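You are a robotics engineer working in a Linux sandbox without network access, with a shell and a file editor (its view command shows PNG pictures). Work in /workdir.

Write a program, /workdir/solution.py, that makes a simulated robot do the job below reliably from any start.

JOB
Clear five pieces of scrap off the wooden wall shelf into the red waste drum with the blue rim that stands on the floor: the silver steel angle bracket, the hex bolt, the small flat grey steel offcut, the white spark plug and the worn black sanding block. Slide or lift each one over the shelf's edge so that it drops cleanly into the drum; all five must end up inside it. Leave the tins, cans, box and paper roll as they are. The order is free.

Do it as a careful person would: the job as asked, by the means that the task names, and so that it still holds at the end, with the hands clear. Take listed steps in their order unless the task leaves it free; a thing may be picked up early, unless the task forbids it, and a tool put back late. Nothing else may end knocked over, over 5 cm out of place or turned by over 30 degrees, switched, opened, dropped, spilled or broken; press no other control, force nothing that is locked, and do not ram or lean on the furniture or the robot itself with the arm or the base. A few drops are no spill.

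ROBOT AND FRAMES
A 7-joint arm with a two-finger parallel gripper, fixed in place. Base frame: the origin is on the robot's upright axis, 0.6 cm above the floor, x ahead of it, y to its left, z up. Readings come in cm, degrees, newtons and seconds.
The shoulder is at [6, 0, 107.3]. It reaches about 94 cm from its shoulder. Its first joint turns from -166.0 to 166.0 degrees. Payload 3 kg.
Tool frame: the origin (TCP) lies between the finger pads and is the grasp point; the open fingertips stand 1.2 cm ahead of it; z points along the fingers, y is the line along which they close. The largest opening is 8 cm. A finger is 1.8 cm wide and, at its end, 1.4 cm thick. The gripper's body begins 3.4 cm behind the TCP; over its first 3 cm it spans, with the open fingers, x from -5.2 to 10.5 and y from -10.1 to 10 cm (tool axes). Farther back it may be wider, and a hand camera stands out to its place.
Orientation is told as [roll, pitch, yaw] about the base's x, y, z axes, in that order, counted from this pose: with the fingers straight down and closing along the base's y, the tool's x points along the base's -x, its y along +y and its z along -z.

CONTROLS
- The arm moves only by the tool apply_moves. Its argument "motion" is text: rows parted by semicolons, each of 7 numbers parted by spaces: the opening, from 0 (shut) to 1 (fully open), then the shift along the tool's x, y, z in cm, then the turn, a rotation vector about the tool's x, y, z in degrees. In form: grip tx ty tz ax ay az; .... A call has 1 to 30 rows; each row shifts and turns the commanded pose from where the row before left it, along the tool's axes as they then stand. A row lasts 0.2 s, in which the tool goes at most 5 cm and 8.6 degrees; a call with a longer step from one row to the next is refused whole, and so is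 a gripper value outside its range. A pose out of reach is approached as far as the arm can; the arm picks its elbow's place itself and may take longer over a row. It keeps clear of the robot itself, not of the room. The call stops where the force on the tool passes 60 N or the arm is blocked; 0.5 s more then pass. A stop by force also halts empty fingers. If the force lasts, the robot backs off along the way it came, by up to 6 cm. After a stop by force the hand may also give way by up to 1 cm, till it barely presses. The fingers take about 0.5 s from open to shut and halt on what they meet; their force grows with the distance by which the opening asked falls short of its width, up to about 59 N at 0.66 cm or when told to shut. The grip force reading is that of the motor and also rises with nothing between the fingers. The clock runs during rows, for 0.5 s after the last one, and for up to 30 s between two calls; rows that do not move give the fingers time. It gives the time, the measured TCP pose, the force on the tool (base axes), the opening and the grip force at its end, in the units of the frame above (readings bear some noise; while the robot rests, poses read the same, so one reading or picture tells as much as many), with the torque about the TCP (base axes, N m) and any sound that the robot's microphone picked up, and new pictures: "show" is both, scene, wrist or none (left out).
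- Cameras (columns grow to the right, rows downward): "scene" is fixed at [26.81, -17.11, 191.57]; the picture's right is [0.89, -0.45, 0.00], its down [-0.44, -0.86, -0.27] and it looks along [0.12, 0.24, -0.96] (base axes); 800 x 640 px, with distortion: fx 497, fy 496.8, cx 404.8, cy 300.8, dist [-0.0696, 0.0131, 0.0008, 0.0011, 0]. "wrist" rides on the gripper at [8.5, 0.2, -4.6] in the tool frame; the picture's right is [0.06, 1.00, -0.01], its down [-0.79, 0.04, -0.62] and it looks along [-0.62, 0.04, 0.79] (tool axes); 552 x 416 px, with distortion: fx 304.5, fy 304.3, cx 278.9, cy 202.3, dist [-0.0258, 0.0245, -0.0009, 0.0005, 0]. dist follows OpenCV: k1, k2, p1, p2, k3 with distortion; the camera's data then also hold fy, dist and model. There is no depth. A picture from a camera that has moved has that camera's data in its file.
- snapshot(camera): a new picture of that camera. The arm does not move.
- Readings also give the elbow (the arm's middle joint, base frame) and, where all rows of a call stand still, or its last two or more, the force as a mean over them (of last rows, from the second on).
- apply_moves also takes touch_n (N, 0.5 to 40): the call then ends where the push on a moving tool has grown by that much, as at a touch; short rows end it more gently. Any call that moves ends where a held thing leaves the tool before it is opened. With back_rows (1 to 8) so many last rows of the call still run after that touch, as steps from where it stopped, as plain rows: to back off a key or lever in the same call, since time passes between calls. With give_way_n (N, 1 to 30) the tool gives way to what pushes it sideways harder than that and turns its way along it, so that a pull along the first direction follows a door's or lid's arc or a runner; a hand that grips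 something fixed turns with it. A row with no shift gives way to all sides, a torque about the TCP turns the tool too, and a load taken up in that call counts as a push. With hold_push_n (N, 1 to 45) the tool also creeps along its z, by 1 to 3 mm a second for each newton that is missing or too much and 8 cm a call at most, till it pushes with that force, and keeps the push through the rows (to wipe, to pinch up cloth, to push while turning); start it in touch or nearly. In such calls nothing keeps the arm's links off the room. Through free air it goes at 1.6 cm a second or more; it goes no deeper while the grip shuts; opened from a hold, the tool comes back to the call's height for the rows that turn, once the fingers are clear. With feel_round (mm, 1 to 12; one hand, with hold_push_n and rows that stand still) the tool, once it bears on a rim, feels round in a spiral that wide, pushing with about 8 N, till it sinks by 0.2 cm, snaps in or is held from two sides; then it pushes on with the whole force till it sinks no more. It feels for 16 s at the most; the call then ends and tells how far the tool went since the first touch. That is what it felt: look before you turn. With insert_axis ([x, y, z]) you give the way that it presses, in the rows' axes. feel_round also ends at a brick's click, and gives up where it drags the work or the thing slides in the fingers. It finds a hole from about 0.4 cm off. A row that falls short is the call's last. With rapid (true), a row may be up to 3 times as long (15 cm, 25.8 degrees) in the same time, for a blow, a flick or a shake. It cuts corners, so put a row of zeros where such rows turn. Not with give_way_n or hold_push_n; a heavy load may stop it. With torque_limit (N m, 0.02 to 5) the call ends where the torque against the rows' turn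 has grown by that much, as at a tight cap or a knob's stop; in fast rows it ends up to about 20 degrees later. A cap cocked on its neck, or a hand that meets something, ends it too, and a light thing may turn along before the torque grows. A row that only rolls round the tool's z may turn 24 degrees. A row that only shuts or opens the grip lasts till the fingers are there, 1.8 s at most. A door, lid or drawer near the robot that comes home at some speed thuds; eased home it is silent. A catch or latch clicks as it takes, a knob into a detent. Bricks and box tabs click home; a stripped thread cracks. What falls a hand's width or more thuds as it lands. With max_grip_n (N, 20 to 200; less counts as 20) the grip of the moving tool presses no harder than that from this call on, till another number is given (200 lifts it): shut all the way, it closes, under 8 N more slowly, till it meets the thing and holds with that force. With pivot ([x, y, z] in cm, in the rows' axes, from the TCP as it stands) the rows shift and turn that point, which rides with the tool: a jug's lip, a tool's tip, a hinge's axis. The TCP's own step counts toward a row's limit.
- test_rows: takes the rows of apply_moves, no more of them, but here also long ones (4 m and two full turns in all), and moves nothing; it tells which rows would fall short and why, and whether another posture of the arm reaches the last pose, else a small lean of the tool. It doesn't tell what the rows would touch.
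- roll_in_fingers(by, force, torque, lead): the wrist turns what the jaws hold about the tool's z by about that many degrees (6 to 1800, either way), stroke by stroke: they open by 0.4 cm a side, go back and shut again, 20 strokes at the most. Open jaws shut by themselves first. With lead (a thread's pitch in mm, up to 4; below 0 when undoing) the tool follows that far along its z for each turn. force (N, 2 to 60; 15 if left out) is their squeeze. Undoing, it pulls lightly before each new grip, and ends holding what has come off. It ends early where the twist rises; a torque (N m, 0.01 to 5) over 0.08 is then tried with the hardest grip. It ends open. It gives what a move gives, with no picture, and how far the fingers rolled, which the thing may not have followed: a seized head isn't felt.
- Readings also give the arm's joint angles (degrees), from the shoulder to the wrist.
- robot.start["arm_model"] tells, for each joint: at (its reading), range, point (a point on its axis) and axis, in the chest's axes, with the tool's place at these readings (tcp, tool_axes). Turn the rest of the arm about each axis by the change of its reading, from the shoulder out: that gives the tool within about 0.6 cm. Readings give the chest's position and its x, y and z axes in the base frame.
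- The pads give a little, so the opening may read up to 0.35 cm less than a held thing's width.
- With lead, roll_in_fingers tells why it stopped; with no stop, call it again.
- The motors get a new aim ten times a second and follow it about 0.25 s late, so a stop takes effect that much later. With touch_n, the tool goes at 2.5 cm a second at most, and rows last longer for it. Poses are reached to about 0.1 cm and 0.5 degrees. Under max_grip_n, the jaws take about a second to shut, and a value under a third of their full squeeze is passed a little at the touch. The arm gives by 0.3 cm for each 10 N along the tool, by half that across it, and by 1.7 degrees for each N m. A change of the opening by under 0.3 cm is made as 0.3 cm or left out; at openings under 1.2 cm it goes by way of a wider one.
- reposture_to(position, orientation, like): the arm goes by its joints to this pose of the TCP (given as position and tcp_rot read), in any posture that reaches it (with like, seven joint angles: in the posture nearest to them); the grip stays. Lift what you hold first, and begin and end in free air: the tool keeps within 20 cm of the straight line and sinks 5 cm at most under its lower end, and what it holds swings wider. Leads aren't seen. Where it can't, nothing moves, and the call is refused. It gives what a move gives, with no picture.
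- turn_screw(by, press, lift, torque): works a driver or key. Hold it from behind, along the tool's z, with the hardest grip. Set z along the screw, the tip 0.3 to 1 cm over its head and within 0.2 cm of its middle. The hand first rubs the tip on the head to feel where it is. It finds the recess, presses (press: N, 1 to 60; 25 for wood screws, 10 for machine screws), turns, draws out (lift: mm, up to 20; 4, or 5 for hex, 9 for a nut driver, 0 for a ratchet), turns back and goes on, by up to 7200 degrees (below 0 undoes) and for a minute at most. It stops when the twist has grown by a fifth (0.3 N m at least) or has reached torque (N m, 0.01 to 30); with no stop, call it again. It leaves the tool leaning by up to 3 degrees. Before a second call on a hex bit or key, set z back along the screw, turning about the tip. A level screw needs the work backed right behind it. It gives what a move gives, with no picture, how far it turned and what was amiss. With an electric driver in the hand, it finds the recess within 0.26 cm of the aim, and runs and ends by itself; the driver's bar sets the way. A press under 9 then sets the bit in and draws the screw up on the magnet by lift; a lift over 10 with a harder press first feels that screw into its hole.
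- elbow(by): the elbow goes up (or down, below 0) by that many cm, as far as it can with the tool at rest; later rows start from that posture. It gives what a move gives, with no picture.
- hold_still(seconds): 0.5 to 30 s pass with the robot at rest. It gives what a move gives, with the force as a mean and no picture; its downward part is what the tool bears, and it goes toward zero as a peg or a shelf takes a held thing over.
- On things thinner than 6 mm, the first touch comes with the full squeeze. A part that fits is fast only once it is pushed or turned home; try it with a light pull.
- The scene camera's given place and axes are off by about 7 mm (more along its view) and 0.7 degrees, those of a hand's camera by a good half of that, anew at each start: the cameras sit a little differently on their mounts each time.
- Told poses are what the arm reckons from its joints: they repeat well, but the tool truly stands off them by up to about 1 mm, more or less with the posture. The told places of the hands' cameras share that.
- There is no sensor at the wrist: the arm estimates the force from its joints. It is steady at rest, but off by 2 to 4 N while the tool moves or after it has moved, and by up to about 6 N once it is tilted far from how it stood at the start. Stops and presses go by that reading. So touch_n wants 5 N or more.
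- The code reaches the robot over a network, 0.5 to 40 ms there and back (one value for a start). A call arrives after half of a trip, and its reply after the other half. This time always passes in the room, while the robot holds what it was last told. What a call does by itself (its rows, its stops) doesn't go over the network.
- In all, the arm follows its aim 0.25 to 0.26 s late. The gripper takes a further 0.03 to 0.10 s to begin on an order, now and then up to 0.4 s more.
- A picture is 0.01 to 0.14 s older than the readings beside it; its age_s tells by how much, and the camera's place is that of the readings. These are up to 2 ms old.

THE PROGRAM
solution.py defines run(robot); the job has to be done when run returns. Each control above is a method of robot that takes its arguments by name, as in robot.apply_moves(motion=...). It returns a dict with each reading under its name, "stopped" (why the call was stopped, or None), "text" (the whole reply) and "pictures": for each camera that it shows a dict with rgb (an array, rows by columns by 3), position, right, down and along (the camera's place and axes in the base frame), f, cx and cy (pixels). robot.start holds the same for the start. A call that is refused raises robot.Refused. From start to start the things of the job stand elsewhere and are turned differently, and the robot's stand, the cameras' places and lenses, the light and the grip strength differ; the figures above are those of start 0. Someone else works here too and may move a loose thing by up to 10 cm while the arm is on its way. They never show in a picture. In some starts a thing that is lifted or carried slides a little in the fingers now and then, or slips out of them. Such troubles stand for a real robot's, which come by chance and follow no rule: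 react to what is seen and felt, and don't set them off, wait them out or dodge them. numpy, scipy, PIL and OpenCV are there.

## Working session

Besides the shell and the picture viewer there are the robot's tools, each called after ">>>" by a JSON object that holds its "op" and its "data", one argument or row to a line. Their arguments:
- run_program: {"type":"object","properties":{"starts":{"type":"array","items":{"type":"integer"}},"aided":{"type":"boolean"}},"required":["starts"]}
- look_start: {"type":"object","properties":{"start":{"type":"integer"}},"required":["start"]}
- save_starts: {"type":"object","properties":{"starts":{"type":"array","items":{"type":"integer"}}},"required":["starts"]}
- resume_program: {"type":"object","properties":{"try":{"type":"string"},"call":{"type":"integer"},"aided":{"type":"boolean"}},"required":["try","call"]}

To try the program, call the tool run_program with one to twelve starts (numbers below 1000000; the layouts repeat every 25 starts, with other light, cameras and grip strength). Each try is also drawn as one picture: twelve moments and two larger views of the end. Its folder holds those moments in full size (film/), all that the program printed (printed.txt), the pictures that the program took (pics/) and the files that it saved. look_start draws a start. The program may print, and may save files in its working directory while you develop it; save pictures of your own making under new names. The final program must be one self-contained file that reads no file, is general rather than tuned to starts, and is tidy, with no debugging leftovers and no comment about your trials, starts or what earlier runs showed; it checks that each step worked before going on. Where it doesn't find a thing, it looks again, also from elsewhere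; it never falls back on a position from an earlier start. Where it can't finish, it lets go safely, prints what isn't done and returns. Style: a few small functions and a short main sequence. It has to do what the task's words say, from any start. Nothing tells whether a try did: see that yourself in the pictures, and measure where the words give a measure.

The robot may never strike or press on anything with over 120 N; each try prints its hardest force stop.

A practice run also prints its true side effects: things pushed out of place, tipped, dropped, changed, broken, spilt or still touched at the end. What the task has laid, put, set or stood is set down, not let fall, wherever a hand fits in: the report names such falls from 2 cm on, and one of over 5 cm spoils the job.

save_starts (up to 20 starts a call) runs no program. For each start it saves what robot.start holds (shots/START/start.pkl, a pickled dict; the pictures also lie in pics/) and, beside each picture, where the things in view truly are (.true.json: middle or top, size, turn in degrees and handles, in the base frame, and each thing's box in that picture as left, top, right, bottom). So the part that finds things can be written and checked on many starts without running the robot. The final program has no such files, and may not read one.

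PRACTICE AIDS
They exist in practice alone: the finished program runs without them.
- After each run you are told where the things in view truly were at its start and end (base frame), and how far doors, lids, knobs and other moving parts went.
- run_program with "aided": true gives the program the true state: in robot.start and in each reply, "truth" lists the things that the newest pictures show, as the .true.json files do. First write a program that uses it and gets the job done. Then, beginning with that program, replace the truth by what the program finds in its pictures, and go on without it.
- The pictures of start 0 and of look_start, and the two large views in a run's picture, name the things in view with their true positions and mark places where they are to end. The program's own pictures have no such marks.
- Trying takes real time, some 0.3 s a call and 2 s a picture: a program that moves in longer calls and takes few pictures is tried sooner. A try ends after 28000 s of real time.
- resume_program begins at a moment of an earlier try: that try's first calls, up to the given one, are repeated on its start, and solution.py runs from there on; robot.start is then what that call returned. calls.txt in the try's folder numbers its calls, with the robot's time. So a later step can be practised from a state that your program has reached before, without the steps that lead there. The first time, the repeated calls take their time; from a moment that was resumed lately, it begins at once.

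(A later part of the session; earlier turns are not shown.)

```bash
cd /workdir/dev; cat a_base.py b_arm.py c_view.py
```

```text
import collections
import itertools

import cv2
import numpy as np
from scipy.optimize import least_squares, minimize
from scipy.sparse import csr_matrix
from scipy.sparse.csgraph import dijkstra
from scipy.spatial import KDTree
from scipy.spatial.transform import Rotation

UP = np.array([0.0, 0.0, 1.0])
FINGERS_DOWN = np.diag([-1.0, 1.0, -1.0])
SHELF_LENGTH, SHELF_DEPTH, SHELF_NOMINAL_HEIGHT = 131.5, 33.5, 92.0
COLLAR = 12.0
RANDOM = np.random.default_rng(0)


def unit(v):
    v = np.asarray(v, float)
    return v / np.linalg.norm(v, axis=-1, keepdims=True)


def turn(axes, angles):
    return Rotation.from_euler(axes, angles, degrees=True).as_matrix()


def grid(*ranges):
    return np.stack(np.meshgrid(*ranges, indexing="ij"), -1).reshape(-1, len(ranges)).astype(float)


def placed(points, pose):
    """Points of a thing that stands at pose (x, y, z, yaw)."""
    c, s = np.cos(np.radians(pose[3])), np.sin(np.radians(pose[3]))
    return np.asarray(points) @ np.array([[c, s, 0], [-s, c, 0], [0, 0, 1]]) + pose[:3]


def local(points, pose):
    """The inverse of placed."""
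    return placed(points - pose[:3], [0, 0, 0, -pose[3]])


def bearing(points):
    return np.degrees(np.arctan2(points[..., 1], points[..., 0]))


def first(pair):
    return pair[0]


SPHERE = unit([p for p in grid(*[(-1, 0, 1)] * 3) if p.any()])


def climb(score, x, steps, fineness):
    """The nearest maximum of score, to within fineness times the first steps; returns (score, place)."""
    x, moves = np.array(x, float), np.diag(steps)[np.array(steps) != 0]
    simplex = np.vstack([np.zeros(len(moves)), np.eye(len(moves))])
    found = minimize(lambda k: -score(x + k @ moves), simplex[0], method="Nelder-Mead",
                     options={"initial_simplex": simplex, "xatol": fineness, "fatol": np.inf, "maxfev": 300})
    return -found.fun, x + found.x @ moves


# ---------------------------------------------------------------- the arm

FINGER_BALLS = 10


class Arm:
    """Kinematics of the arm, and its shape as balls (x, y, z, radius). Methods take many postures at once."""

    def __init__(self, start):
        model = start["arm_model"]
        chest, axes = np.array(start["chest position"]), np.array(start["chest axes"])
        self.at, self.range = np.array(model["at"]), np.array(model["range"])
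        self.points = chest + np.array(model["point"]) @ axes
        self.axes = unit(np.array(model["axis"]) @ axes)
        self.tcp = chest + np.array(model["tcp"]) @ axes
        self.tool_axes = Rotation.from_matrix((np.array(model["tool_axes"]) @ axes).T).as_matrix()
        camera, (p, R) = start["pictures"]["wrist"], pose_of(start)
        self.lens = (camera["position"] - p) @ R
        self.lens_axes = np.array([camera["right"], camera["down"], camera["along"]]) @ R
        wrist, along, side = self.points[4], self.axes[4], self.axes[5]
        self.forearm = np.array([[*(wrist - back * along + out * side), radius] for back, out, radius in
                                 [(0, 0, 6), (0, 7, 7), (8, 8, 6.5), (16, 6, 7), (24, 1, 7.5), (32, 0, 8)]])
        self.elbow = np.array([[*(self.points[3] + out * self.axes[3]), 8] for out in (-5, 5)])

    def hand(self, gap):
        """Balls of the hand in the tool frame; the first FINGER_BALLS are the fingers'."""
        finger = [(0.35, 0.7, 0.6, 0.7), (-0.35, 0.7, 0.6, 0.7), (0, 0.8, -0.3, 1), (0, 1.3, -1.5, 1.15), (0, 1.7, -2.7, 1.2)]
        balls = [(x, side * (gap / 2 + y), z, r) for side in (1, -1) for x, y, z, r in finger]
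        balls += [(0, y, -5.4, 2.25) for y in np.linspace(-8, 8, 9)]
        balls += [(0, y, z, 3.3 - abs(y) / 10) for y in np.linspace(-7.6, 7.6, 7) for z in (-8, -10.4)]
        balls += [(x, y, z, 1.1) for x in (-1.1, 1.1) for y in (-9.2, 9.2) for z in (-4.4, -6.4, -8.4, -10.4)]
        balls += [(-3.6, 0, z, 2.4) for z in (-6, -7.6)] + [(x, -6.5, -13, 3) for x in (-2.2, 2.2)]
        balls += [(0, 0, z, 5) for z in (-14, -18, -22, -25.5)]
        camera = self.lens - 1.5 * self.lens_axes[2]
        balls += [(*camera, 2.6)] + [(*(camera + share * ([3, 0, -10] - camera)), 1.2) for share in (0.45, 0.7)]
        return np.array(balls)

    def links(self, q):
        """Rotation and shift of each link from where it stood at the start."""
        R, t, motions = np.eye(3)[None], np.zeros((1, 3)), []
        for angle, axis, point in zip(np.radians(q - self.at).T, self.axes, self.points):
            pivot = t + R @ point
            R = R @ Rotation.from_rotvec(angle[:, None] * axis).as_matrix()
            t = pivot - R @ point
            motions.append((R, t))
        return motions

    def tool(self, q):
        R, t = self.links(q)[-1]
        return t + R @ self.tcp, R @ self.tool_axes

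    def balls(self, q, hand):
        *_, (E, e), (F, f), _, (R, t) = self.links(q)
        return np.hstack([carried(hand, t + R @ self.tcp, R @ self.tool_axes), carried(self.forearm, f, F), carried(self.elbow, e, E)])

    def solve(self, p, R, seed, rounds=20):
        """The postures next to seed that put the tool at these poses, and which of them get there."""
        q = np.array(np.broadcast_to(seed, (len(p), 7)), float)
        for left in range(rounds, -1, -1):
            motions = self.links(q)
            last, shift = motions[-1]
            at = shift + last @ self.tcp
            twist = Rotation.from_matrix(R @ (last @ self.tool_axes).mT).as_rotvec()
            miss = np.hstack([p - at, 30 * twist])
            there = np.linalg.norm(miss, axis=1) < 0.05
            if there.all() or not left:
                return q, there
            J = np.stack([np.hstack([np.cross(M @ axis, at - t - M @ point), 30 * M @ axis])
                          for (M, t), axis, point in zip(motions, self.axes, self.points)], -1)
            step = (J.mT @ np.linalg.solve(J @ J.mT + np.eye(6), miss[..., None]))[..., 0]
            step /= np.maximum(1, np.abs(step).max(1, keepdims=True) / 0.5)
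            q += np.degrees(step)
            q[:, :6] = q[:, :6].clip(self.range[:6, 0] + 8, self.range[:6, 1] - 8)

    def unwound(self, q, margin):
        return (q[:, 6] > self.range[6, 0] + margin) & (q[:, 6] < self.range[6, 1] - margin)

    def postures(self, p, R):
        """The postures with the elbow up for these poses, and which of them are within easy reach."""
        seed = np.tile([0.0, 0, 0, 110, 0, 70, 0], (len(p), 1))
        seed[:, 0] = bearing(p - self.points[0])
        seed[:, 6] = seed[:, 0] - bearing(np.c_[R[:, 1, 1] - R[:, 0, 0], -R[:, 1, 0] - R[:, 0, 1]])
        q, there = self.solve(p, R, seed)
        q[:, 6] = (q[:, 6] - self.range[6, 0]) % 360 + self.range[6, 0]
        return q, there & self.unwound(q, 13) & (q[:, 3] > 38)


def pose_of(reading):
    return np.array(reading["position"], float), turn("xyz", reading["tcp_rot"]) @ FINGERS_DOWN


def carried(balls, p, R):
    """The balls as they stand at each of the poses p, R."""
    centres = p[:, None] + balls[:, :3] @ R.mT
    return np.dstack([centres, np.broadcast_to(balls[:, 3], centres.shape[:2])])


# ---------------------------------------------------------------- pictures

class View:
    """A picture freed of distortion, with its camera's pose and the part of it that the arm doesn't hide."""

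    def __init__(self, camera, picture, arm_balls):
        self.camera = camera
        self.told = np.array(picture["position"]), np.array([picture["right"], picture["down"], picture["along"]])
        self.origin, self.axes = self.told
        self.focal = np.array([picture["f"], picture.get("fy", picture["f"])])
        self.centre = np.array([picture["cx"], picture["cy"]])
        lens = np.block([[np.diag(self.focal), self.centre[:, None]], [UP]])
        rgb, frame = (cv2.undistort(image, lens, np.array(picture.get("dist", np.zeros(5)), float))
                      for image in (np.ascontiguousarray(picture["rgb"]), np.ones(picture["rgb"].shape[:2], np.float32)))
        self.rgb = rgb
        self.logs = np.log(cv2.GaussianBlur(rgb.astype(np.float32), (0, 0), 0.8) + 4)
        self.warmth = self.logs[..., 0] - self.logs[..., 2]
        self.open = cv2.erode(np.floor(frame + 0.01), np.ones((3, 3)))
        rows, columns = self.open.shape
        rays = self.rays(grid(np.arange(rows), np.arange(columns))[:, ::-1])
        self.steepness = (np.clip(-unit(rays)[:, 2], 0, 1) ** 3).reshape(rows, columns).astype(np.float32)
        for ball in arm_balls:
            depth = (ball[:3] - self.origin) @ self.axes[2]
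            if depth > 2 * ball[3]:
                paint(self.open, self.pixels(ball[:3] + SPHERE * (ball[3] + 0.3 + depth / 40)), 0)

    def correct(self, error):
        """Take the camera's mounting error (shift and rotation vector, in its own axes) into account."""
        origin, axes = self.told
        self.origin, self.axes = origin + error[:3] @ axes, Rotation.from_rotvec(error[3:], degrees=True).as_matrix() @ axes

    def pixels(self, points):
        local = (points - self.origin) @ self.axes.T
        return local[..., :2] / np.maximum(local[..., 2:], 1.0) * self.focal + self.centre

    def corners(self, part):
        """The pixels that span a convex part, cut off where it passes behind the camera."""
        depth = (part - self.origin) @ self.axes[2:].T - 1
        ahead = depth[:, 0] > 0
        if ahead.all():
            return self.pixels(part)
        a, b, da, db = part[ahead, None], part[~ahead], depth[ahead, None], depth[~ahead]
        return self.pixels(np.vstack([part[ahead], *(a + (b - a) * da / (da - db))])) if ahead.any() else np.full((1, 2), -9.0)

    def scale(self, points):
        """Pixels to the centimetre at these points."""
        return self.focal[0] / np.linalg.norm(points - self.origin, axis=-1)

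    def rays(self, pixels):
        return np.c_[(pixels - self.centre) / self.focal, np.ones(len(pixels))] @ self.axes

    def on_level(self, pixels, height):
        rays = self.rays(pixels)
        return self.origin + rays * (height - self.origin[2]) / rays[:, 2:]

    def sample(self, image, points):
        """The image's values at a 2-D array of points; 0 outside it."""
        return cv2.remap(image, self.pixels(points).astype(np.float32), None, cv2.INTER_LINEAR)


def paint(image, pixels, value):
    cv2.fillConvexPoly(image, cv2.convexHull(np.round(pixels * 16).astype(np.int32)), value, shift=4)


def brown(view):
    """+1 where the picture is browner than the room at large, -1 where not, 0 where the arm is."""
    red, yellow = (d - np.percentile(d, 50 if view.camera == "scene" else 30) for d in np.moveaxis(-np.diff(view.logs), -1, 0))
    return np.where((red + yellow > 0.3) & (red > 0.08) & (yellow > 0.05), view.open, -view.open)


def rough_shelf(views):
    """Score and pose (x, y, z, yaw of the front left corner) of the long brown board with a bare front edge."""
    u, v = np.arange(-140, 140.0), np.arange(15, 130.0)
    level = grid(u, v, [SHELF_NOMINAL_HEIGHT]).reshape(len(u), len(v), 3)
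    pattern = np.zeros((round(SHELF_LENGTH) + 12, round(SHELF_DEPTH) + 6), np.float32)
    pattern[:, :16] = -1
    pattern[6:-6, 6:] = 0.2
    pattern[6:-6, 6:12] = 1
    images, best = [brown(view) for view in views], (-np.inf, None)
    for yaw in np.arange(-180, 180, 1.0):
        points = level @ turn("z", yaw).T
        top = np.clip(sum(view.sample(image, points) for view, image in zip(views, images)), -0.3, 1)
        score = cv2.matchTemplate(top, pattern, cv2.TM_CCORR) / pattern.clip(0).sum()
        i, j = np.unravel_index(score.argmax(), score.shape)
        if score[i, j] > best[0]:
            best = score[i, j], np.array([*points[i + 6, j + 6], yaw])
    return best


def grain_matches(views, shelf, reach):
    """Pairs of pixels in two views that show the same bit of wood grain, sought up to reach cm apart."""
    cell, half, span = 0.2, 18, round(reach / 0.2)
    u, v = np.arange(-5, SHELF_LENGTH + 5, cell), np.arange(-5, SHELF_DEPTH + 5, cell)
    points = placed(grid(u, v, [0]), shelf).reshape(len(u), len(v), 3)
    inside = np.outer((u > 1) & (u < SHELF_LENGTH - 1), (v > 1) & (v < SHELF_DEPTH - 1))
    tops = []
    for view in views:
        wood = cv2.erode((view.sample(view.grey * view.open, points) < -0.5).astype(np.float32), np.ones((7, 7))) * inside
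        bright = view.sample(view.logs[..., 0] + view.logs[..., 1], points) * wood
        fine, broad = (cv2.GaussianBlur(bright, (0, 0), s) / (cv2.GaussianBlur(wood, (0, 0), s) + 1e-6) for s in (1.2, 5))
        tops.append(((fine - broad) * wood, cv2.blur(wood, (2 * half, 2 * half))))
    matches = []
    for a, b in itertools.combinations(range(len(views)), 2):
        pairs = []
        for i, j in itertools.product(range(48, len(u) - 44, 25), range(48, len(v) - 44, 25)):
            if min(tops[a][1][i, j], tops[b][1][i, j]) < 0.75:
                continue
            area, patch = (tops[k][0][i - w:i + w, j - w:j + w] for k, w in ((b, half + span), (a, half)))
            alike = cv2.matchTemplate(area, patch, cv2.TM_CCOEFF_NORMED)
            m, n = np.unravel_index(alike.argmax(), alike.shape)
            if alike[m, n] > 0.55 and 0 < min(m, n) and max(m, n) < 2 * span:
                peak = [k - span + (s[0] - s[2]) / (2 * (s[0] - 2 * s[1] + s[2]) - 1e-9)
                        for k, s in ((m, alike[m - 1:m + 2, n]), (n, alike[m, n - 1:n + 2]))]
                pairs.append([points[i, j], points[i, j] + turn("z", shelf[3]) @ [*peak, 0] * cell])
        if pairs:
            pairs = np.array(pairs)
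            matches.append((views[a], views[a].pixels(pairs[:, 0]), views[b], views[b].pixels(pairs[:, 1])))
    return matches


def calibrate(views, shelf):
    """The cameras' mounting errors and the shelf's height that make the wood grain agree in all views."""
    spread = np.array([0.3, 0.3, 0.6] + [0.35] * 3 + [0.6, 0.6, 1.2] + [0.6] * 3 + [3.0])
    guess = np.r_[np.zeros(12), shelf[2]]

    def misfit(x, matches):
        for view in views:
            view.correct(x[:6] if view.camera == "wrist" else x[6:12])
        apart = [(a.on_level(pa, x[12]) - b.on_level(pb, x[12]))[:, :2].ravel() for a, pa, b, pb in matches]
        return np.concatenate(apart + [0.1 * (x - guess) / spread])

    x = guess
    for reach, scale in ((4.0, 0.3), (1.0, 0.1)):
        matches = grain_matches(views, np.r_[shelf[:2], x[12], shelf[3]], reach)
        x = least_squares(misfit, x, loss="soft_l1", f_scale=scale, args=(matches,)).x
        x = least_squares(misfit, x, loss="cauchy", f_scale=scale, args=(matches,)).x
    misfit(x, [])
    return {"wrist": x[:6], "scene": x[6:12]}, x[12]


def wood_levels(views, shelf):
    """Warmth of the grey things and of the wood, as one camera shows them."""
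    points = placed(grid(np.arange(2, SHELF_LENGTH - 2, 0.5), np.arange(2, SHELF_DEPTH - 2, 0.5), [0]), shelf)[None]
    warmth = np.concatenate([view.sample(view.warmth, points)[view.sample(view.open, points) > 0.99] for view in views])
    grey, wood = np.percentile(warmth, [8, 70])
    for _ in range(5):
        cut = (grey + wood) / 2
        grey, wood = np.median(warmth[warmth < cut]), np.median(warmth[warmth >= cut])
    return grey, wood


def greyness(view, levels, shelf):
    """From -1, wood, to 1, a grey thing. Wood in glare is pale but bright; steel that mirrors it is brown but dark."""
    grey, wood = levels
    red, tint = view.logs[..., 0], (view.warmth - grey) / (wood - grey)
    plain, limit = (tint > 0.7) * covered(view, SHELF, shelf) * view.open, 0.55
    if plain.sum() > 500:
        brighter = view.logs[..., 2] + wood - np.percentile(red[plain > 0], 75)
        limit = np.interp(brighter, (0.1, 0.8), (limit, 0.17))
        patch = [int(4 * view.focal[0] / max(view.origin[2] - shelf[2], 10))] * 2
        darker = cv2.blur(red * plain, patch) / (cv2.blur(plain, patch) + 1e-4) - red
        tint -= 0.7 * (darker - 0.1).clip(0)
    return np.clip(2.75 * (1 - tint / limit), -1, 1).astype(np.float32)
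```

```bash
cd /workdir/dev; cat d_things.py
```

```text
# ---------------------------------------------------------------- shapes, and finding them by their outlines

def slab(x, y, z):
    return grid(x, y, z)


def ring(radius, corners=16):
    angles = np.linspace(0, 2 * np.pi, corners, endpoint=False)
    return radius * np.c_[np.cos(angles), np.sin(angles)]


def upright(radius, height):
    return np.array([(x, y, z) for z in (0, height) for x, y in ring(radius)])


def rod(ends, heights, radius):
    return np.array([(x, y, z + h) for x, h in zip(ends, heights) for y, z in ring(radius, 8)])


# Each shape is a list of convex parts, given by their corners, with x along the thing.
SHELF = [slab((0, SHELF_LENGTH), (0, SHELF_DEPTH), (-2.5, 0))]
SURELY_SHELF = [slab((0.4, SHELF_LENGTH - 0.4), (0.3, SHELF_DEPTH - 0.9), (-2.2, 0))]
ROLL, BOX = "paper roll", "box"
BLOCK, BRACKET, PLUG, BOLT, OFFCUT = SCRAP = "sanding block", "angle bracket", "spark plug", "hex bolt", "steel offcut"
SHINY = BRACKET, PLUG, BOLT, OFFCUT
STANDING = {BOX: [slab((-4, 4), (-6, 6), (0, 27))], "big tin": [upright(6, 14)], "small tin": [upright(5, 7)],
            **{f"can {k}": [upright(3.2, 20)] for k in (1, 2, 3)}}
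SHAPES = {
    **STANDING,
    ROLL: [upright(6, 72)],
    BLOCK: [np.vstack([slab((-6.05, 6.05), (-2.6, 2.6), (0.4, 2.9)), slab((-5.4, 5.4), (-3.3, 3.3), (0.4, 2.9)),
                       slab((-5.4, 5.4), (-2.6, 2.6), (3.4,))])],
    BRACKET: [slab((-7, 7), (-2.2, 2.2), (0, 0.4)), slab((6.6, 7), (-2.2, 2.2), (0, 5))],
    PLUG: [rod((-4.15, -3.3), (0.5, 0.5), 0.3), rod((-3.3, 0.3), (0.55, 0.75), 0.55),
           rod((0.3, 1.8), (0.8, 0.85), 0.9), rod((1.8, 4.1), (0.85, 0.95), 0.6)],
    BOLT: [rod((-2, 1.3), (0.6, 1.05), 0.6), rod((1.3, 2), (1.05, 1.15), 1.15)],
    OFFCUT: [np.vstack([slab((-2.5, 2.5), (-1,), (0, 0.3)), slab((-2.5, 1.7), (1,), (0, 0.3))])],
    BLOCK + ", on its side": [slab((-6.05, 6.05), (-1.7, 1.7), (0, 6.6))],
    BRACKET + ", on its left": [slab((-7, 7), (-0.2, 0.2), (0, 4.4)), slab((6.6, 7), (0, 4.8), (0, 4.4))],
    BRACKET + ", on its right": [slab((-7, 7), (-0.2, 0.2), (0, 4.4)), slab((6.6, 7), (-4.8, 0), (0, 4.4))],
    BRACKET + ", on its end": [slab((-0.2, 0.2), (-2.2, 2.2), (0, 14)), slab((0, 4.8), (-2.2, 2.2), (0, 0.4))],
    BRACKET + ", upside down": [np.vstack([slab(foot, (-2.2, 2.2), (0,)), slab((5.4, 5.8), (-2.2, 2.2), (4.3, 4.6))])
                                for foot in ((-7.4, -7), (7, 7.4))],
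    BOLT + ", on its head": [upright(1.15, 0.7), upright(0.6, 4)],
}


def piece_of(name):
    return name.split(",")[0]


def outline(view, parts, pose):
    """The window of the picture in which the shape shows, and its mask there."""
    corners = [view.corners(placed(part, pose)) for part in parts]
    every, size = np.vstack(corners), view.open.shape[::-1]
    low, high = (np.clip(edge, 0, size).astype(int) for edge in (every.min(0) - 1, every.max(0) + 3))
    window, (width, height) = np.s_[low[1]:high[1], low[0]:high[0]], high - low
    if not width * height:
        return window, np.zeros((height, width), np.float32)
    fine = 4 if width * height < 6000 else 2
    mask = np.zeros((height * fine, width * fine), np.uint8)
    for pixels in corners:
        paint(mask, (pixels - low + 0.5) * fine - 0.5, 255)
    return window, cv2.resize(mask, (width, height), interpolation=cv2.INTER_AREA) * np.float32(1 / 255)


def covered(view, parts, pose):
    window, mask = outline(view, parts, pose)
    image = np.zeros_like(view.open)
    image[window] = mask
    return image


def cover(evidence, parts, pose):
    """The sum of the evidence, a list of (view, image), inside the shape's outlines."""
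    total = 0.0
    for view, image in evidence:
        window, mask = outline(view, parts, pose)
        total += float(np.vdot(image[window], mask))
    return total


def fit(evidence, parts, pose, step=1.0, fineness=0.03):
    """Shift and turn the shape on its level to where it covers most evidence; returns (score, pose)."""
    def moved(x):
        return np.r_[placed([x[0], x[1], 0], pose), pose[3] + x[2]]
    twist = 0 if is_round(parts) else step * 60 / np.abs(np.vstack(parts)[:, :2]).max()
    score, x = climb(lambda x: cover(evidence, parts, moved(x)), np.zeros(3), [step, step, twist], fineness)
    return score, moved(x)


def is_round(parts):
    return np.ptp(np.linalg.norm(parts[0][:, :2], axis=1)) < 0.01 and len(parts[0]) > 8


def search(evidence, parts, shelf, near=None):
    """The best place for the shape anywhere on the shelf, or about near; returns (score, pose)."""
    step = np.clip(np.ptp(np.vstack(parts)[:, 1]) / 4, 0.6, 1.5)
    spots = placed(grid(np.arange(-1, SHELF_LENGTH + 1, step), np.arange(-1, SHELF_DEPTH, step), [0]), shelf)
    middle = parts[0][:, 2].mean()
    core = np.array([spots + UP * min(middle, 1), spots + UP * max(min(middle, 1), middle / 2)])
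    seen = np.vstack([view.sample(image, core) for view, image in evidence])
    likely = seen.sum(0) + np.minimum(seen, 0).sum(0) > 0.3
    if near is not None:
        likely &= np.linalg.norm(spots - near[:3], axis=1) < 16
    if not likely.any():
        return 0.0, None
    spots, rng = spots[likely], np.random.default_rng(0)
    probes = np.vstack([rng.dirichlet(np.full(len(part), 1 / len(part)), 80 // len(parts)) @ part for part in parts])
    yaws = [0] if is_round(parts) else np.arange(0, 360, 15)
    rough = np.concatenate([sum(view.sample(image, spots[:, None] + placed(probes, [0, 0, 0, yaw])).sum(1) * view.scale(spots) ** 2
                                for view, image in evidence) for yaw in yaws])
    poses = np.c_[np.tile(spots, (len(yaws), 1)), np.repeat(yaws, len(spots))]
    tried = []
    while len(tried) < (4 if is_round(parts) else 10) and rough.max() > -np.inf:
        pose = poses[rough.argmax()]
        tried.append(fit(evidence, parts, pose, step, 0.4))
        rough[(np.linalg.norm(poses[:, :2] - pose[:2], axis=1) < 4 * step) & (np.cos(np.radians(poses[:, 3] - pose[3])) > 0.6)] = -np.inf
    best = [pose + [0, 0, 0, flip] for _, pose in sorted(tried, key=first)[-2:] for flip in yaws[::12]]
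    return max((fit(evidence, parts, pose, step / 2, 0.05) for pose in best), key=first)


def find_drum(views, shelf, known=None):
    """Middle (x, y, z) and radius of the drum's blue rim, None if it doesn't show; a known drum keeps its size."""
    evidence = []
    for view in views:
        blue = np.clip((np.percentile(view.warmth, 30) - view.warmth - 0.4) * 5, -1, 1)
        evidence.append((view, (blue * view.open * (1 - covered(view, SHELF, shelf))).astype(np.float32)))

    def collar(radius):
        top, low = (np.c_[ring(r, 20), np.full(20, z)] for r, z in ((radius, 0), (radius - 1, -COLLAR)))
        return [np.array([top[k - 1], top[k], low[k - 1], low[k]]) for k in range(20)]

    spots = placed(grid(np.arange(0, SHELF_LENGTH + 20, 2.5), np.arange(-90, 15, 2.5), [0]), shelf) * [1, 1, 0]
    spots = np.vstack([spots + UP * z for z in (48, 54, 60, 66)])
    probes = np.array([part.mean(0) for part in collar(18)])
    rough = sum(view.sample(cv2.blur(image.clip(0), (7, 7)), spots[:, None] + probes).sum(1) for view, image in evidence)
    guess, steps = ([*spots[rough.argmax()], 18], [2, 2, 4, 1]) if known is None else (known, [3, 3, 0, 0])
    score, drum = climb(lambda x: cover(evidence, collar(x[3]), [*x[:3], 0]), guess, steps, 0.03)
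    return drum if score > 0.4 * cover([(v, np.abs(e)) for v, e in evidence], collar(drum[3]), [*drum[:3], 0]) + 200 else None


class Room:
    """Where the shelf, the drum and the things on the shelf were last seen, and which pieces are still to go."""

    def __init__(self, shelf):
        self.shelf, self.drum, self.things, self.left = shelf, None, {}, list(SCRAP)
        self.levels, self.errors, self.surveyed = {}, {}, False

    @property
    def pieces(self):
        return [name for name in self.things if piece_of(name) in SCRAP]

    @property
    def missing(self):
        return [piece for piece in self.left if piece not in map(piece_of, self.things)]

    def learn(self, views):
        """Settle the cameras, the shelf and all on it from views that cover the shelf."""
        shelf = self.shelf = rough_shelf(views)[1]
        self.levels = {c: wood_levels([v for v in views if v.camera == c], shelf) for c in ("wrist", "scene")}
        self.errors, height = calibrate(self.prepare(views), shelf)
        wood = [(view, -view.grey * view.open) for view in views]
        self.shelf = fit(wood, SHELF, np.r_[shelf[:2], height, shelf[3]], 3, 0.01)[1]
        self.drum, self.things = find_drum(views, self.shelf), {}
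        self.find(views, [*STANDING, BLOCK, BRACKET])
        for name in [ROLL, *STANDING]:
            self.find(views, [name])
        for name in self.pieces:
            del self.things[name]
        self.find(views, SCRAP)

    def prepare(self, views):
        for view in views:
            view.correct(self.errors.get(view.camera, np.zeros(6)))
            view.grey = greyness(view, self.levels[view.camera], self.shelf)
        return views

    def evidence(self, views, name):
        """Per view: positive where the named thing may well show, negative where it can't be."""
        result = []
        for view in views:
            others = np.zeros_like(view.open)
            for other, pose in self.things.items():
                if other != name:
                    others += covered(view, SHAPES[other], pose)
            if name == ROLL:
                image = -view.grey * (1 - covered(view, SHELF, self.shelf))
            else:
                image = np.minimum(view.grey, covered(view, SURELY_SHELF, self.shelf))
            if piece_of(name) in SHINY:
                image *= view.steepness
            result.append((view, image * view.open * (cv2.dilate(others, np.ones((3, 3))) == 0)))
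        return result

    def agreement(self, views, name, pose, size=1.0, doubt=15):
        """From 1, the thing shows at this pose, through 0, hidden, to -1, bare wood there."""
        if pose is None:
            return -1
        evidence, parts = self.evidence(views, name), [size * part + (1 - size) * part.mean(0) for part in SHAPES[name]]
        return cover(evidence, parts, pose) / (cover([(view, np.abs(image)) for view, image in evidence], parts, pose) + doubt)

    def find(self, views, wanted, enough=100):
        """Place the wanted things, on whichever face they lie: always that one next which explains most."""
        bounds, fresh = {name: np.inf for name in SHAPES if piece_of(name) in wanted}, {}
        while bounds:
            name = max(bounds, key=bounds.get)
            if name not in fresh:
                strictness = 1.5 if piece_of(name) in SHINY else 3
                evidence = [(view, np.minimum(image, strictness * image)) for view, image in self.evidence(views, name)]
                score, fresh[name] = search(evidence, SHAPES[name], self.shelf)
                bounds[name] = score if name in wanted else 0.85 * score
            elif bounds[name] > enough and self.agreement(views, name, fresh[name]) > 0.3:
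                self.things[name] = fit(self.evidence(views, name), SHAPES[name], fresh[name], 0.5, 0.1)[1]
                bounds, fresh = {other: 2 * bounds[other] for other in bounds if piece_of(other) != piece_of(name)}, {}
            else:
                del bounds[name]

    def gone(self, views, name):
        return self.agreement(views, name, self.things[name], 0.6, 15 if name in self.pieces else 500) < -0.2

    def follow(self, views, name):
        """Fit the thing anew where it was, or nearby if it fits clearly better there; False if it shows at neither place."""
        evidence, parts, pose = self.evidence(views, name), SHAPES[name], self.things[name]
        score, here = fit(evidence, parts, pose, 0.5)
        rival, there = search(evidence, parts, self.shelf, pose)
        if rival > 1.15 * max(score, 0):
            overlaps = np.linalg.norm((there - here)[:2]) < np.ptp(np.vstack(parts)[:, 0]) / 2
            if overlaps or self.agreement(views, name, there) > max(0.6, self.agreement(views, name, here) + 0.4):
                here = there
        shows = self.agreement(views, name, here) > (0.3 if name in self.pieces else 0.6)
        if shows:
            self.things[name] = here
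        return shows

    def refresh(self, views, target=None):
        """Follow the target, and the standing things that no longer show where they were."""
        self.prepare(views)
        for name in set(self.things) - set(self.pieces):
            if self.gone(views, name):
                self.follow(views, name)
        if target and not self.follow(views, target) and self.gone(views, target):
            del self.things[target]

    def recover(self, views):
        """Find the pieces that are missing or no longer show where they were."""
        self.refresh(views)
        for name in [name for name in self.pieces if self.gone(views, name)]:
            del self.things[name]
        self.find(views, self.missing, 50)

    def drum_stays(self, views):
        """Whether the drum still stands where it stood; if not, it is followed."""
        drum = find_drum(self.prepare(views), self.shelf, self.drum)
        if drum is None or np.linalg.norm(drum - self.drum) < 2.5:
            return True
        self.drum = drum
        return False
```

```bash
cd /workdir/dev; cat e_route.py f_plan.py
```

```text
# ---------------------------------------------------------------- keeping clear, and finding ways

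# Space to keep out of, in the shelf's frame: the wall, what hangs on it, what stands beside the shelf.
WALL = slab((-60, 200), (SHELF_DEPTH, 60), (-90, 120))
FIXTURES = [WALL, slab((-60, 200), (29, 60), (21, 120)), slab((-60, 200), (19, 60), (46, 120)),
            slab((97, 114), (21.5, 60), (26, 50)), slab((133, 200), (17, 60), (-90, 120)),
            slab((143, 200), (-80, 60), (-90, 120)), slab((-60, 35), (-80, 0), (-90, -6))]
# Where things may stand as long as the shelf has not been looked over.
UNSEEN = [slab((-25, 155), (-2, 40), (-3, 27)), slab((100, 155), (10, 40), (0, 73)), slab((-60, 200), (-99, 40), (-90, 0))]
# In the base frame: the robot's stand, its shoulder, and the height of the scene camera.
OWN_SPACE = [slab((-21, 17), (-13, 23), (0, 75)), slab((-2, 14), (-9, 9), (0, 110)), slab((-99, 120), (-99, 120), (174, 200))]
# How far a degree of each joint moves the hand, in cm.
STRIDE = np.array([1.0, 0.9, 0.7, 0.7, 0.35, 0.4, 0.2])


def solid(corners, pose, margin, rounded=False):
    """An upright box with rounded sides: (pose of its middle, half sizes, radius, distance to keep)."""
    half = np.ptp(corners, axis=0) / 2
    radius = half[0] * rounded
    return np.r_[placed(corners.min(0) + half, pose), pose[3]], half - [radius, radius, 0], radius, margin


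def solids(room, names, margin):
    return [solid(part, room.things[name], margin + 0.5 * (name == ROLL), is_round(SHAPES[name]))
            for name in names if name in room.things for part in SHAPES[name]]


def furniture(room):
    """All that must not be touched at all."""
    result = solids(room, [*STANDING, ROLL], 0.2) + [solid(box, np.zeros(4), 0) for box in OWN_SPACE]
    result += [solid(box, room.shelf, 0.2) for box in FIXTURES + ([] if room.surveyed else UNSEEN)]
    if room.drum is not None:
        x, y, height, radius = room.drum
        stave = slab((radius - 2, radius), (-radius / 5, radius / 5), (0, height))
        result += [solid(stave, [x, y, 0, yaw], 0.7) for yaw in np.arange(0, 360, 22.5)]
    return result


def everything(room, held=None):
    return furniture(room) + solids(room, set(room.pieces) - {held}, 0.2) + [solid(SHELF[0], room.shelf, 0.2)]


def clearance(balls, obstacles):
    """For each set of balls, the least room to spare towards the obstacles (up to 6 cm); negative if they don't fit."""
    least = np.full(balls.shape[:-1], 6, np.float32)
    px, py, pz, size = np.ascontiguousarray(np.moveaxis(balls, -1, 0), np.float32)
    bounds = slab(*[((axis - size).min(), (axis + size).max()) for axis in (px, py, pz)])
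    for pose, half, radius, margin in obstacles:
        corners = local(bounds, pose)
        if (np.maximum(corners.min(0), -corners.max(0)) - half).max() < radius + 6:
            cx, cy, cz, hx, hy, hz, radius, margin, c, s = np.float32([*pose[:3], *half, radius, margin, *turn("z", pose[3])[:2, 0]])
            x, y, z = np.abs((px - cx) * c + (py - cy) * s) - hx, np.abs((py - cy) * c - (px - cx) * s) - hy, np.abs(pz - cz) - hz
            least = np.minimum(least, corner_distance(corner_distance(x, y) - radius, z) - size - margin)
    return least.min(-1).astype(float)


def corner_distance(x, y):
    """Signed distance to the quarter plane of negative x and y."""
    return np.sqrt(np.maximum(x, 0) ** 2 + np.maximum(y, 0) ** 2) + np.minimum(np.maximum(x, y), 0)


def tightness(spare):
    return np.where(spare > 0, 3.5 * np.exp(-np.abs(spare) / 2) / (np.abs(spare) + 0.3), np.inf)


def piece_balls(name, pose):
    """The piece as small balls."""
    points = np.vstack([a + share * (b - a) for share in (0, 1, 0.2, 0.4, 0.6, 0.8)
                        for part in SHAPES[name] for a, b in itertools.combinations(part, 2)])
    points = points[np.unique(np.round(points / np.ptp(points, axis=0) * [5, 2, 1.2]), axis=0, return_index=True)[1]]
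    return np.c_[placed(points, pose), np.full(len(points), 0.2)]


def hazard(room, points):
    """How likely a thing that falls from these points ends neither on the shelf nor in the drum."""
    u, v, w = local(points, room.shelf).T
    inside = np.minimum(v, np.minimum(u, SHELF_LENGTH - u))
    off_shelf = np.where(w > 0, np.clip(1 - inside / (4 + w.clip(0) / 3), 0, 1) + w / 80, 1)
    off_drum = (np.linalg.norm(points[:, :2] - room.drum[:2], axis=1) - room.drum[3] + 6) / 5
    return np.minimum(off_shelf, off_drum).clip(0, 1)


def over_drum(room, point):
    _, v, w = local(point, room.shelf)
    return (v < -5 or w < 0) and np.linalg.norm(point[:2] - room.drum[:2]) < room.drum[3] - 2


class Router:
    """Finds ways of straight legs in joint space for the hand at the given gaps, empty or with a grasp's piece."""

    def __init__(self, room, arm, gaps, grasp=None):
        self.room, self.arm, self.obstacles = room, arm, everything(room, grasp and grasp.name)
        self.balls = np.unique(np.vstack([arm.hand(gap) for gap in gaps]), axis=0)
        self.load, self.start, self.slack = None, None, 0
        if grasp:
            piece = piece_balls(grasp.name, room.things[grasp.name])
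            piece[:, :3] = (piece[:, :3] - grasp.p) @ grasp.R
            self.balls, self.load = np.vstack([self.balls, piece]), piece[:, :3].mean(0)

    def spare(self, q):
        return clearance(self.arm.balls(q, self.balls), self.obstacles)

    def toll(self, q):
        """The cost of a centimetre at these postures. A way may begin too close to something."""
        slack = self.slack * np.exp(-np.linalg.norm((q - self.start) * STRIDE, axis=1) / 15)
        cost = np.where(self.arm.unwound(q, 7), 1, np.inf) + 5 * tightness((self.spare(q) + slack) / 1.1)
        if self.load is not None:
            p, R = self.arm.tool(q)
            cost += 15 * hazard(self.room, p + R @ self.load)
        return cost

    def legs(self, a, b):
        """The costs of going straight from the postures a to the postures b, and of halting there."""
        length = np.linalg.norm((b - a) * STRIDE, axis=1)
        q = np.linspace(a, b, int(length.max() / 1.5) + 3).reshape(-1, 7)
        p, toll = self.arm.tool(q)[0].reshape(-1, len(length), 3), self.toll(q).reshape(-1, len(length))
        dips = p[:, :, 2].min(0) < p[[0, -1], :, 2].min(0) - 3
        strays = np.linalg.norm(p - np.linspace(p[0], p[-1], len(p)), axis=2).max(0) > 14
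        return np.where(dips | strays, np.inf, (length + 0.1) * toll.mean(0) + 4 * toll[-1])

    def scatter(self, start, end, count):
        """Postures about the two ends and all over the space between them."""
        q = start + RANDOM.uniform(-0.5, 1.5, (count, 1)).clip(0, 1) * (end - start)
        p, R = self.arm.tool(q)
        u = local(p, self.room.shelf)[:, 0]
        spots = p + RANDOM.normal(size=p.shape) * RANDOM.choice([2, 5, 12], (count, 1))
        spots[::2] = placed(RANDOM.uniform([u.min() - 12, -28, 3], [u.max() + 12, 14, 42], spots[::2].shape), self.room.shelf)
        q[:, [0, 6]] += (bearing(spots) - bearing(p))[:, None]
        return self.arm.solve(spots, R, q, 6)[0]

    def chain(self, start, end, count):
        """The cheapest chain of short, free legs through scattered postures, or None."""
        q = np.vstack([start, end, self.scatter(start, end, count)])
        toll = self.toll(q)
        free = np.isfinite(toll)
        if not free[:2].all() or free.sum() < 20:
            return None
        q, toll = q[free], toll[free]
        apart, near = KDTree(q * STRIDE).query(q * STRIDE, 16)
        graph = csr_matrix(((apart * (toll[:, None] + toll[near]) / 2 + 0.01).ravel(), near.ravel(), np.arange(0, near.size + 1, 16)))
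        graph = graph.maximum(graph.T)
        for _ in range(40):
            before, path = dijkstra(graph, indices=1, return_predecessors=True)[1], np.array([0])
            while before[path[-1]] >= 0:
                path = np.append(path, before[path[-1]])
            if len(path) == 1:
                break
            blocked = np.flatnonzero(self.legs(q[path[:-1]], q[path[1:]]) == np.inf)
            if not len(blocked):
                return q[path]
            graph[path[blocked], path[blocked + 1]] = graph[path[blocked + 1], path[blocked]] = np.inf
        return None

    def straighten(self, q):
        """The chain without the corners that it is better off without."""
        costs, chains = [0], [[0]]
        for k in range(1, len(q)):
            total = costs + self.legs(q[:k], q[k])
            costs.append(total.min())
            chains.append(chains[total.argmin() if total.min() < np.inf else -1] + [k])
        return q[chains[-1]]

    def polish(self, q):
        """The chain with a corner more in each leg, and each corner moved to where it serves best."""
        q = np.vstack([np.stack([q[:-1], (q[:-1] + q[1:]) / 2], 1).reshape(-1, 7), q[-1]])
        for spread, k in itertools.product((6, 4, 2), range(1, len(q) - 1)):
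            shifts, twists = RANDOM.normal(size=(2, 40, 3)) * np.linspace(0, spread, 40)[:, None]
            p, R = self.arm.tool(q[k:k + 1])
            trials = self.arm.solve(p + shifts, Rotation.from_rotvec(twists, degrees=True).as_matrix() @ R, q[k], 3)[0]
            q[k] = trials[np.argmin(self.legs(q[k - 1], trials) + self.legs(trials, q[k + 1]))]
        return q

    def way(self, start, end):
        """The postures to go through, or None."""
        self.start, self.slack = start, max(0, 0.2 - self.spare(start[None])[0])
        for count in (3000, 9000):
            q = self.chain(start, end, count)
            if q is not None:
                for _ in range(0 if self.load is None else 2):
                    q = self.polish(self.straighten(q))
                return list(self.straighten(q)[1:])
        return None


# ---------------------------------------------------------------- what to do with a piece

TAKE, DRAG, PUSH = "take", "drag", "push"
HOVER = 5.5
Action = collections.namedtuple("Action", "cost name kind p R gap width shift hover above posture", defaults=[None] * 3)
# Where a piece may be held: x along it, height of the fingertips, turn of the jaws, width, cost.
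HOLDS = {
    BLOCK: [(x, z, 0, 6.7, abs(x) / 3 + z / 3) for x in (0, -1.5, 1.5, -3, 3, -4.4, 4.4) for z in (0.6, 1.4)],
    BRACKET: [(x, 0, 0, 4.4, 0.3 + abs(x - 1.7) / 3) for x in (-5.8, -4.5, -3, -1, 1, 3)]
    + [(6.8, 2, 0, 4.4, 1.5), (6.8, 2.6, 90, 0.4, 0.5)],
    PLUG: [(1.05, 0, 0, 1.8, 0), (-1.2, 0, 0, 1.1, 0.6), (-2.5, 0, 0, 1.1, 1.2), (3.3, 0, 0, 1.2, 1)],
    BOLT: [(-0.5, 0, 0, 1.2, 0), (-1.3, 0, 0, 1.2, 0.8)],
    OFFCUT: [(x, 0, 0, 2.0, abs(x + 0.3)) for x in (-1.6, -0.3, 1)],
    BLOCK + ", on its side": [(x, 3.6, 0, 3.4, abs(x) / 3) for x in (0, -2, 2, -4, 4)],
    BRACKET + ", on its left": [(x, 2, 0, 0.4, abs(x - 1.7) / 3) for x in (-5.8, -3, -1, 1.7, 4)],
    BRACKET + ", on its right": [(x, 2, 0, 0.4, abs(x - 1.7) / 3) for x in (-5.8, -3, -1, 1.7, 4)],
    BRACKET + ", on its end": [(0, 11, 90, 0.4, 0), (0, 11, 0, 4.4, 1)],
    BRACKET + ", upside down": [(x, 1 + x / 3, 0, 4.4, abs(x - 1.7) / 3) for x in (-3, -1, 1.7, 4)],
    BOLT + ", on its head": [(0, 1.6, across, 1.2, 0) for across in range(0, 180, 30)],
}
SKEWS = {BLOCK: (0, -7, 7), BRACKET: (0, -10, 10), PLUG: (0, -15, 15, -30, 30), BOLT: (0, -20, 20), OFFCUT: (0, -12, 12, -24, 24)}
# Where a fingertip may bear on a piece to drag it, or stand beside it to push it.
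SPOTS = {
    (BLOCK, DRAG): grid((0, -2.5, 2.5, -4.6, 4.6), (0, -1.8, 1.8), (3.4,)),
    (BLOCK, PUSH): np.vstack([grid((-8.3, 8.3), (0, -2, 2), (1.5,)), grid((0, -2, 2), (-5.5, 5.5), (1.5,))]),
    (BRACKET, DRAG): grid((-6.2, -4, -1, 2, 4.5), (0, -1.3, 1.3), (0.4,)),
    (PLUG, DRAG): np.array([(3.4, 0, 1.35), (1.05, 0, 1.6), (-1, 0, 1.25), (-2.8, 0, 1.1)]),
    (BOLT, DRAG): np.array([(-1.5, 0, 1.25), (-0.6, 0, 1.4), (1.65, 0, 2.1)]),
    (OFFCUT, DRAG): grid((-2.1, -1.4, -0.2, 1, 1.7), (-0.4, 0, 0.4), (0.3,)),
}


def lowest_tip(R, offset=0.0):
    """Where the lower fingertip, offset cm from the tool's axis, bears on a level top; counted from the TCP."""
    corners = slab((-0.9, 0.9), (-0.7, 0.7), (1.2,)) @ R.mT - offset * np.sign(R[:, 2:, 1:2]) * R[:, None, :, 1]
    weights = np.exp(-corners[..., 2:] / 0.4)
    return np.c_[(corners[..., :2] * weights).sum(1) / weights.sum(1), corners[..., 2].min(1)]


def room_for_hand(room, name, balls, at_piece=False):
    """Room to spare for the hand at work on the named piece, which only the fingertips may touch; negative if there is none."""
    fits = clearance(balls, solids(room, set(room.pieces) - {name}, 0.3)) > 0
    fits &= clearance(balls[:, FINGER_BALLS:], [solid(SHELF[0], room.shelf, 0.4)]) > 0
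    if at_piece:
        fits &= clearance(balls[:, FINGER_BALLS:], solids(room, [name], 0.2)) > 0
        fits &= clearance(balls[:, :FINGER_BALLS] + [0, 0, 0.4, 0], solids(room, [name], 0)) > 0
    return np.where(fits, clearance(balls, furniture(room)), -5)


def within_reach(room, arm, p, R):
    """Whether the arm gets the tool to these poses with its forearm and elbow clear."""
    q, there = arm.postures(p, R)
    return there & (clearance(arm.balls(q, np.zeros((0, 4))), everything(room)) > 0.5)


def first_within_reach(room, arm, p, R, order, count):
    """The first count of the poses, taken in that order, that are within reach."""
    found = []
    for batch in np.split(order, range(2 * count, len(order), 2 * count)):
        if len(batch) and len(found) < count:
            found += list(batch[within_reach(room, arm, p[batch], R[batch])])
    return np.array(found[:count], int)


def grasps(room, arm, name):
    """The ways to take the piece where it lies."""
    pose, found = room.things[name], []
    for (across, width), holds in itertools.groupby(HOLDS[name], lambda hold: hold[2:4]):
        holds = np.array(list(holds))
        for skew in SKEWS[piece_of(name)]:
            gap = min(8, (width + 1.8 * np.sin(np.radians(abs(skew)))) / np.cos(np.radians(skew)) + 1.8)
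            trials = grid(range(len(holds)), (0, 180), np.arange(-35, 57, 7), (0, -9, 9, -18, 18))
            index, flip, lean, tilt = trials[np.abs(trials[:, 3]) * (gap + 3) / 100 <= holds[trials[:, 0].astype(int), 1]].T
            x, z, _, _, cost = holds[index.astype(int)].T
            R = turn("xyz", np.c_[tilt, lean, pose[3] + across + skew + flip]) @ FINGERS_DOWN
            p = placed(np.c_[x, 0 * x, z], pose) - lowest_tip(R) * [0.5, 0.5, 1]
            spare = room_for_hand(room, name, carried(arm.hand(gap), p, R), at_piece=True)
            cost = cost + abs(skew) / 15 + np.abs(tilt) / 9 + (lean / 35) ** 2 + tightness(spare)
            found += [Action(cost[k], name, TAKE, p[k], R[k], gap, width, np.zeros(3)) for k in np.flatnonzero(cost < np.inf)]
    return found


def better_places(room, arm, name):
    """Straight shifts that bring the piece to where it is easier to take, as (cost, shift): the best of each heading."""
    pose, found = room.things[name], {}
    others = solids(room, set(room.things) - {name}, 0.5) + [solid(WALL, room.shelf, 0)]
    piece = piece_balls(name, pose)
    for heading, length in grid(np.arange(-210, 31, 20), (3, 6, 10, 15)):
        shift = placed([length, 0, 0], [0, 0, 0, room.shelf[3] + heading])
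        spare = clearance(piece + np.linspace(0, 1, 12)[:, None, None] * np.r_[shift, 0], others)
        u, v, _ = local(pose[:3] + shift, room.shelf)
        if spare.min() >= min(0, spare[0] - 0.05) and 4 < u < SHELF_LENGTH - 4 and v > 3 + np.ptp(np.vstack(SHAPES[name])[:, 0]) / 5:
            room.things[name] = pose + np.r_[shift, 0]
            ease = min([action.cost for action in grasps(room, arm, name)] + [8 + v / 5 - spare[-1] / 2])
            room.things[name] = pose
            cost = ease + length / 12 + np.exp(-spare[1:]).mean() + np.exp(-spare[-1] / 3)
            if cost < min([np.inf] + [other for (way, _), (other, _) in found.items() if way == heading]):
                found[heading, length] = cost, shift
    return sorted(found.values(), key=first)[:14]


def finger_poses(room, arm, name, kind, gap):
    """Costs, room to spare, spots and tool poses for a fingertip on or beside the piece, bred from random ones."""
    pose, choices = room.things[name], SPOTS[name, kind]
    spots, angles = RANDOM.choice(choices, 6000), RANDOM.uniform([-36, -34, 0], [36, 62, 360], (6000, 3))
    for spread in (7, 5, 3, 2, 1, None):
        R = turn("xyz", angles) @ FINGERS_DOWN
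        p = placed(spots, pose) - lowest_tip(R, gap / 2 + (0.7 if gap or kind == DRAG else 0))
        spare = room_for_hand(room, name, carried(arm.hand(gap), p, R), at_piece=True)
        off_middle = (spots[:, :2] / (np.abs(choices[:, :2]).max(0) + 0.3)) ** 2
        cost = 1.5 + gap / 8 + (angles[:, 1] / 45) ** 2 + np.abs(angles[:, 0]) / 20 + (kind == DRAG) * off_middle.sum(1)
        best = first_within_reach(room, arm, p, R, np.argsort(cost + np.where(spare > 0, tightness(spare), 12 - 10 * spare)), 250)
        if spread is None or not len(best):
            return cost[best], spare[best], placed(spots[best], pose), p[best], R[best]
        offspring = np.tile(best, 4)
        spots, angles = spots[offspring], angles[offspring]
        spots[-len(best):] = RANDOM.choice(choices, len(best))
        angles[len(best):] += RANDOM.normal(0, spread, (3 * len(best), 3))


def slides(room, arm, name):
    """The ways to draw the piece out with the shut fingers, or with one finger of the open hand."""
    pose, places, found = room.things[name], better_places(room, arm, name), []
    for kind, gap in itertools.product([kind for piece, kind in SPOTS if piece == name], (0, 8)):
        cost, spare, spots, p, R = finger_poses(room, arm, name, kind, gap)
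        balls = carried(arm.hand(gap), p, R)
        for ease, shift in places if len(p) else []:
            along = [room_for_hand(room, name, balls + np.r_[shift * share, 0]) for share in np.linspace(0.1, 1, 10)]
            ahead, aside, _ = local(pose[:3] - spots, [0, 0, 0, bearing(shift)]).T
            lever = np.abs(aside) / 4 if kind == DRAG else np.where(ahead > 2 * np.abs(aside), np.abs(aside) / 2, np.inf)
            total = cost + ease + lever + tightness(np.min([spare, *along], axis=0)) + ((name, kind) == (BLOCK, DRAG))
            found += [Action(total[k], name, kind, p[k], R[k], gap, None, shift) for k in np.flatnonzero(total < np.inf)]
    return found


def approach(room, arm, action):
    """The action with the two points through which the hand comes in and the posture at the first; None if it can't."""
    balls, obstacles = arm.hand(action.gap), everything(room)
    back, front, across = -action.R[:, 2], turn("z", room.shelf[3]) @ [0, -1, 0], action.R[:, 1] * [1, 1, 0]
    ways = np.array([back, UP, back + UP, back + front / 2, UP + front / 2, UP + front, UP + 2 * front])
    outer, inner = (way / way[:, 2:] for way in (ways, ways - np.outer(ways @ across, across)))
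    beside = np.vstack(SHAPES[action.name])
    beside = beside[np.linalg.norm(placed(beside, room.things[action.name]) - action.p, axis=1) < 7]
    rise = np.clip(room.shelf[2] + beside[:, 2].max(initial=0) + 2 - action.p[2], 1, 4.5)
    aboves = np.repeat(action.p + inner * rise, len(outer), 0)
    hovers = aboves + np.tile(outer * (HOVER - rise), (len(inner), 1))
    points = np.concatenate([np.linspace(aboves, action.p, 3, endpoint=False), np.linspace(hovers, aboves, 4, endpoint=False)])
    spare = clearance(carried(balls, points.reshape(-1, 3), action.R[None]), furniture(room) + solids(room, set(room.pieces) - {action.name}, 0.1))
    cost = tightness(spare).reshape(len(points), -1).mean(0) + np.linalg.norm(hovers - action.p - HOVER * back, axis=1) / 20
    cost += tightness(clearance(carried(balls, hovers, action.R[None]), obstacles)) / 2
    hover, above = hovers[cost.argmin()], aboves[cost.argmin()]
    p, R = np.array([hover, action.p, action.p + action.shift]), np.array([action.R] * 3)
    if cost.min() < np.inf and within_reach(room, arm, p, R).all():
        return action._replace(hover=hover, above=above, posture=arm.postures(p, R)[0][0])
    return None


def releases(router):
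    """Ways down into the drum, as (cost, posture above it, point at which to let go); the deeper, the cheaper."""
    room, arm = router.room, router.arm
    count, heights = 400, np.arange(16, -24, -3.0)
    spread = RANDOM.uniform(0, 1, (count, 1))
    tilt = Rotation.from_rotvec(RANDOM.normal(size=(count, 3)) * [20, 20, 0] * spread, degrees=True).as_matrix()
    R = tilt @ turn("z", RANDOM.uniform(0, 360, (count, 1))) @ FINGERS_DOWN
    entry = room.drum[:3] + RANDOM.normal(size=(count, 3)) * [8, 8, 0] * spread
    p = entry[:, None] + R[:, None, :, 2] / R[:, None, 2:, 2] * heights[:, None]
    p, R = p.reshape(-1, 3), np.repeat(R, len(heights), 0)
    q, there = arm.postures(p, R)
    spare = np.minimum.accumulate(np.where(there, router.spare(q) - 1, -1).reshape(count, -1), axis=1)
    piece = p + R @ router.load
    risk = hazard(room, piece).reshape(count, -1)
    cost = piece[:, 2].reshape(count, -1) / 3 + tightness(spare) + 10 * risk[:, :1] + np.where(risk > 0, np.inf, 0)
    q, p = q.reshape(count, -1, 7), p.reshape(count, -1, 3)
    return [(cost[k].min(), q[k, 0], p[k, cost[k].argmin()]) for k in range(count) if cost[k].min() < np.inf]


def plan_carry(room, arm, grasp, start):
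    """The way from the posture to above the drum, and the point at which to let go; None if there is none."""
    router = Router(room, arm, [grasp.width], grasp)
    for _, gate, point in sorted(releases(router), key=lambda option: option[0] + abs(option[1][6] - start[6]) / 150)[:3]:
        if way := router.way(start, gate):
            return way, point
    return None
```

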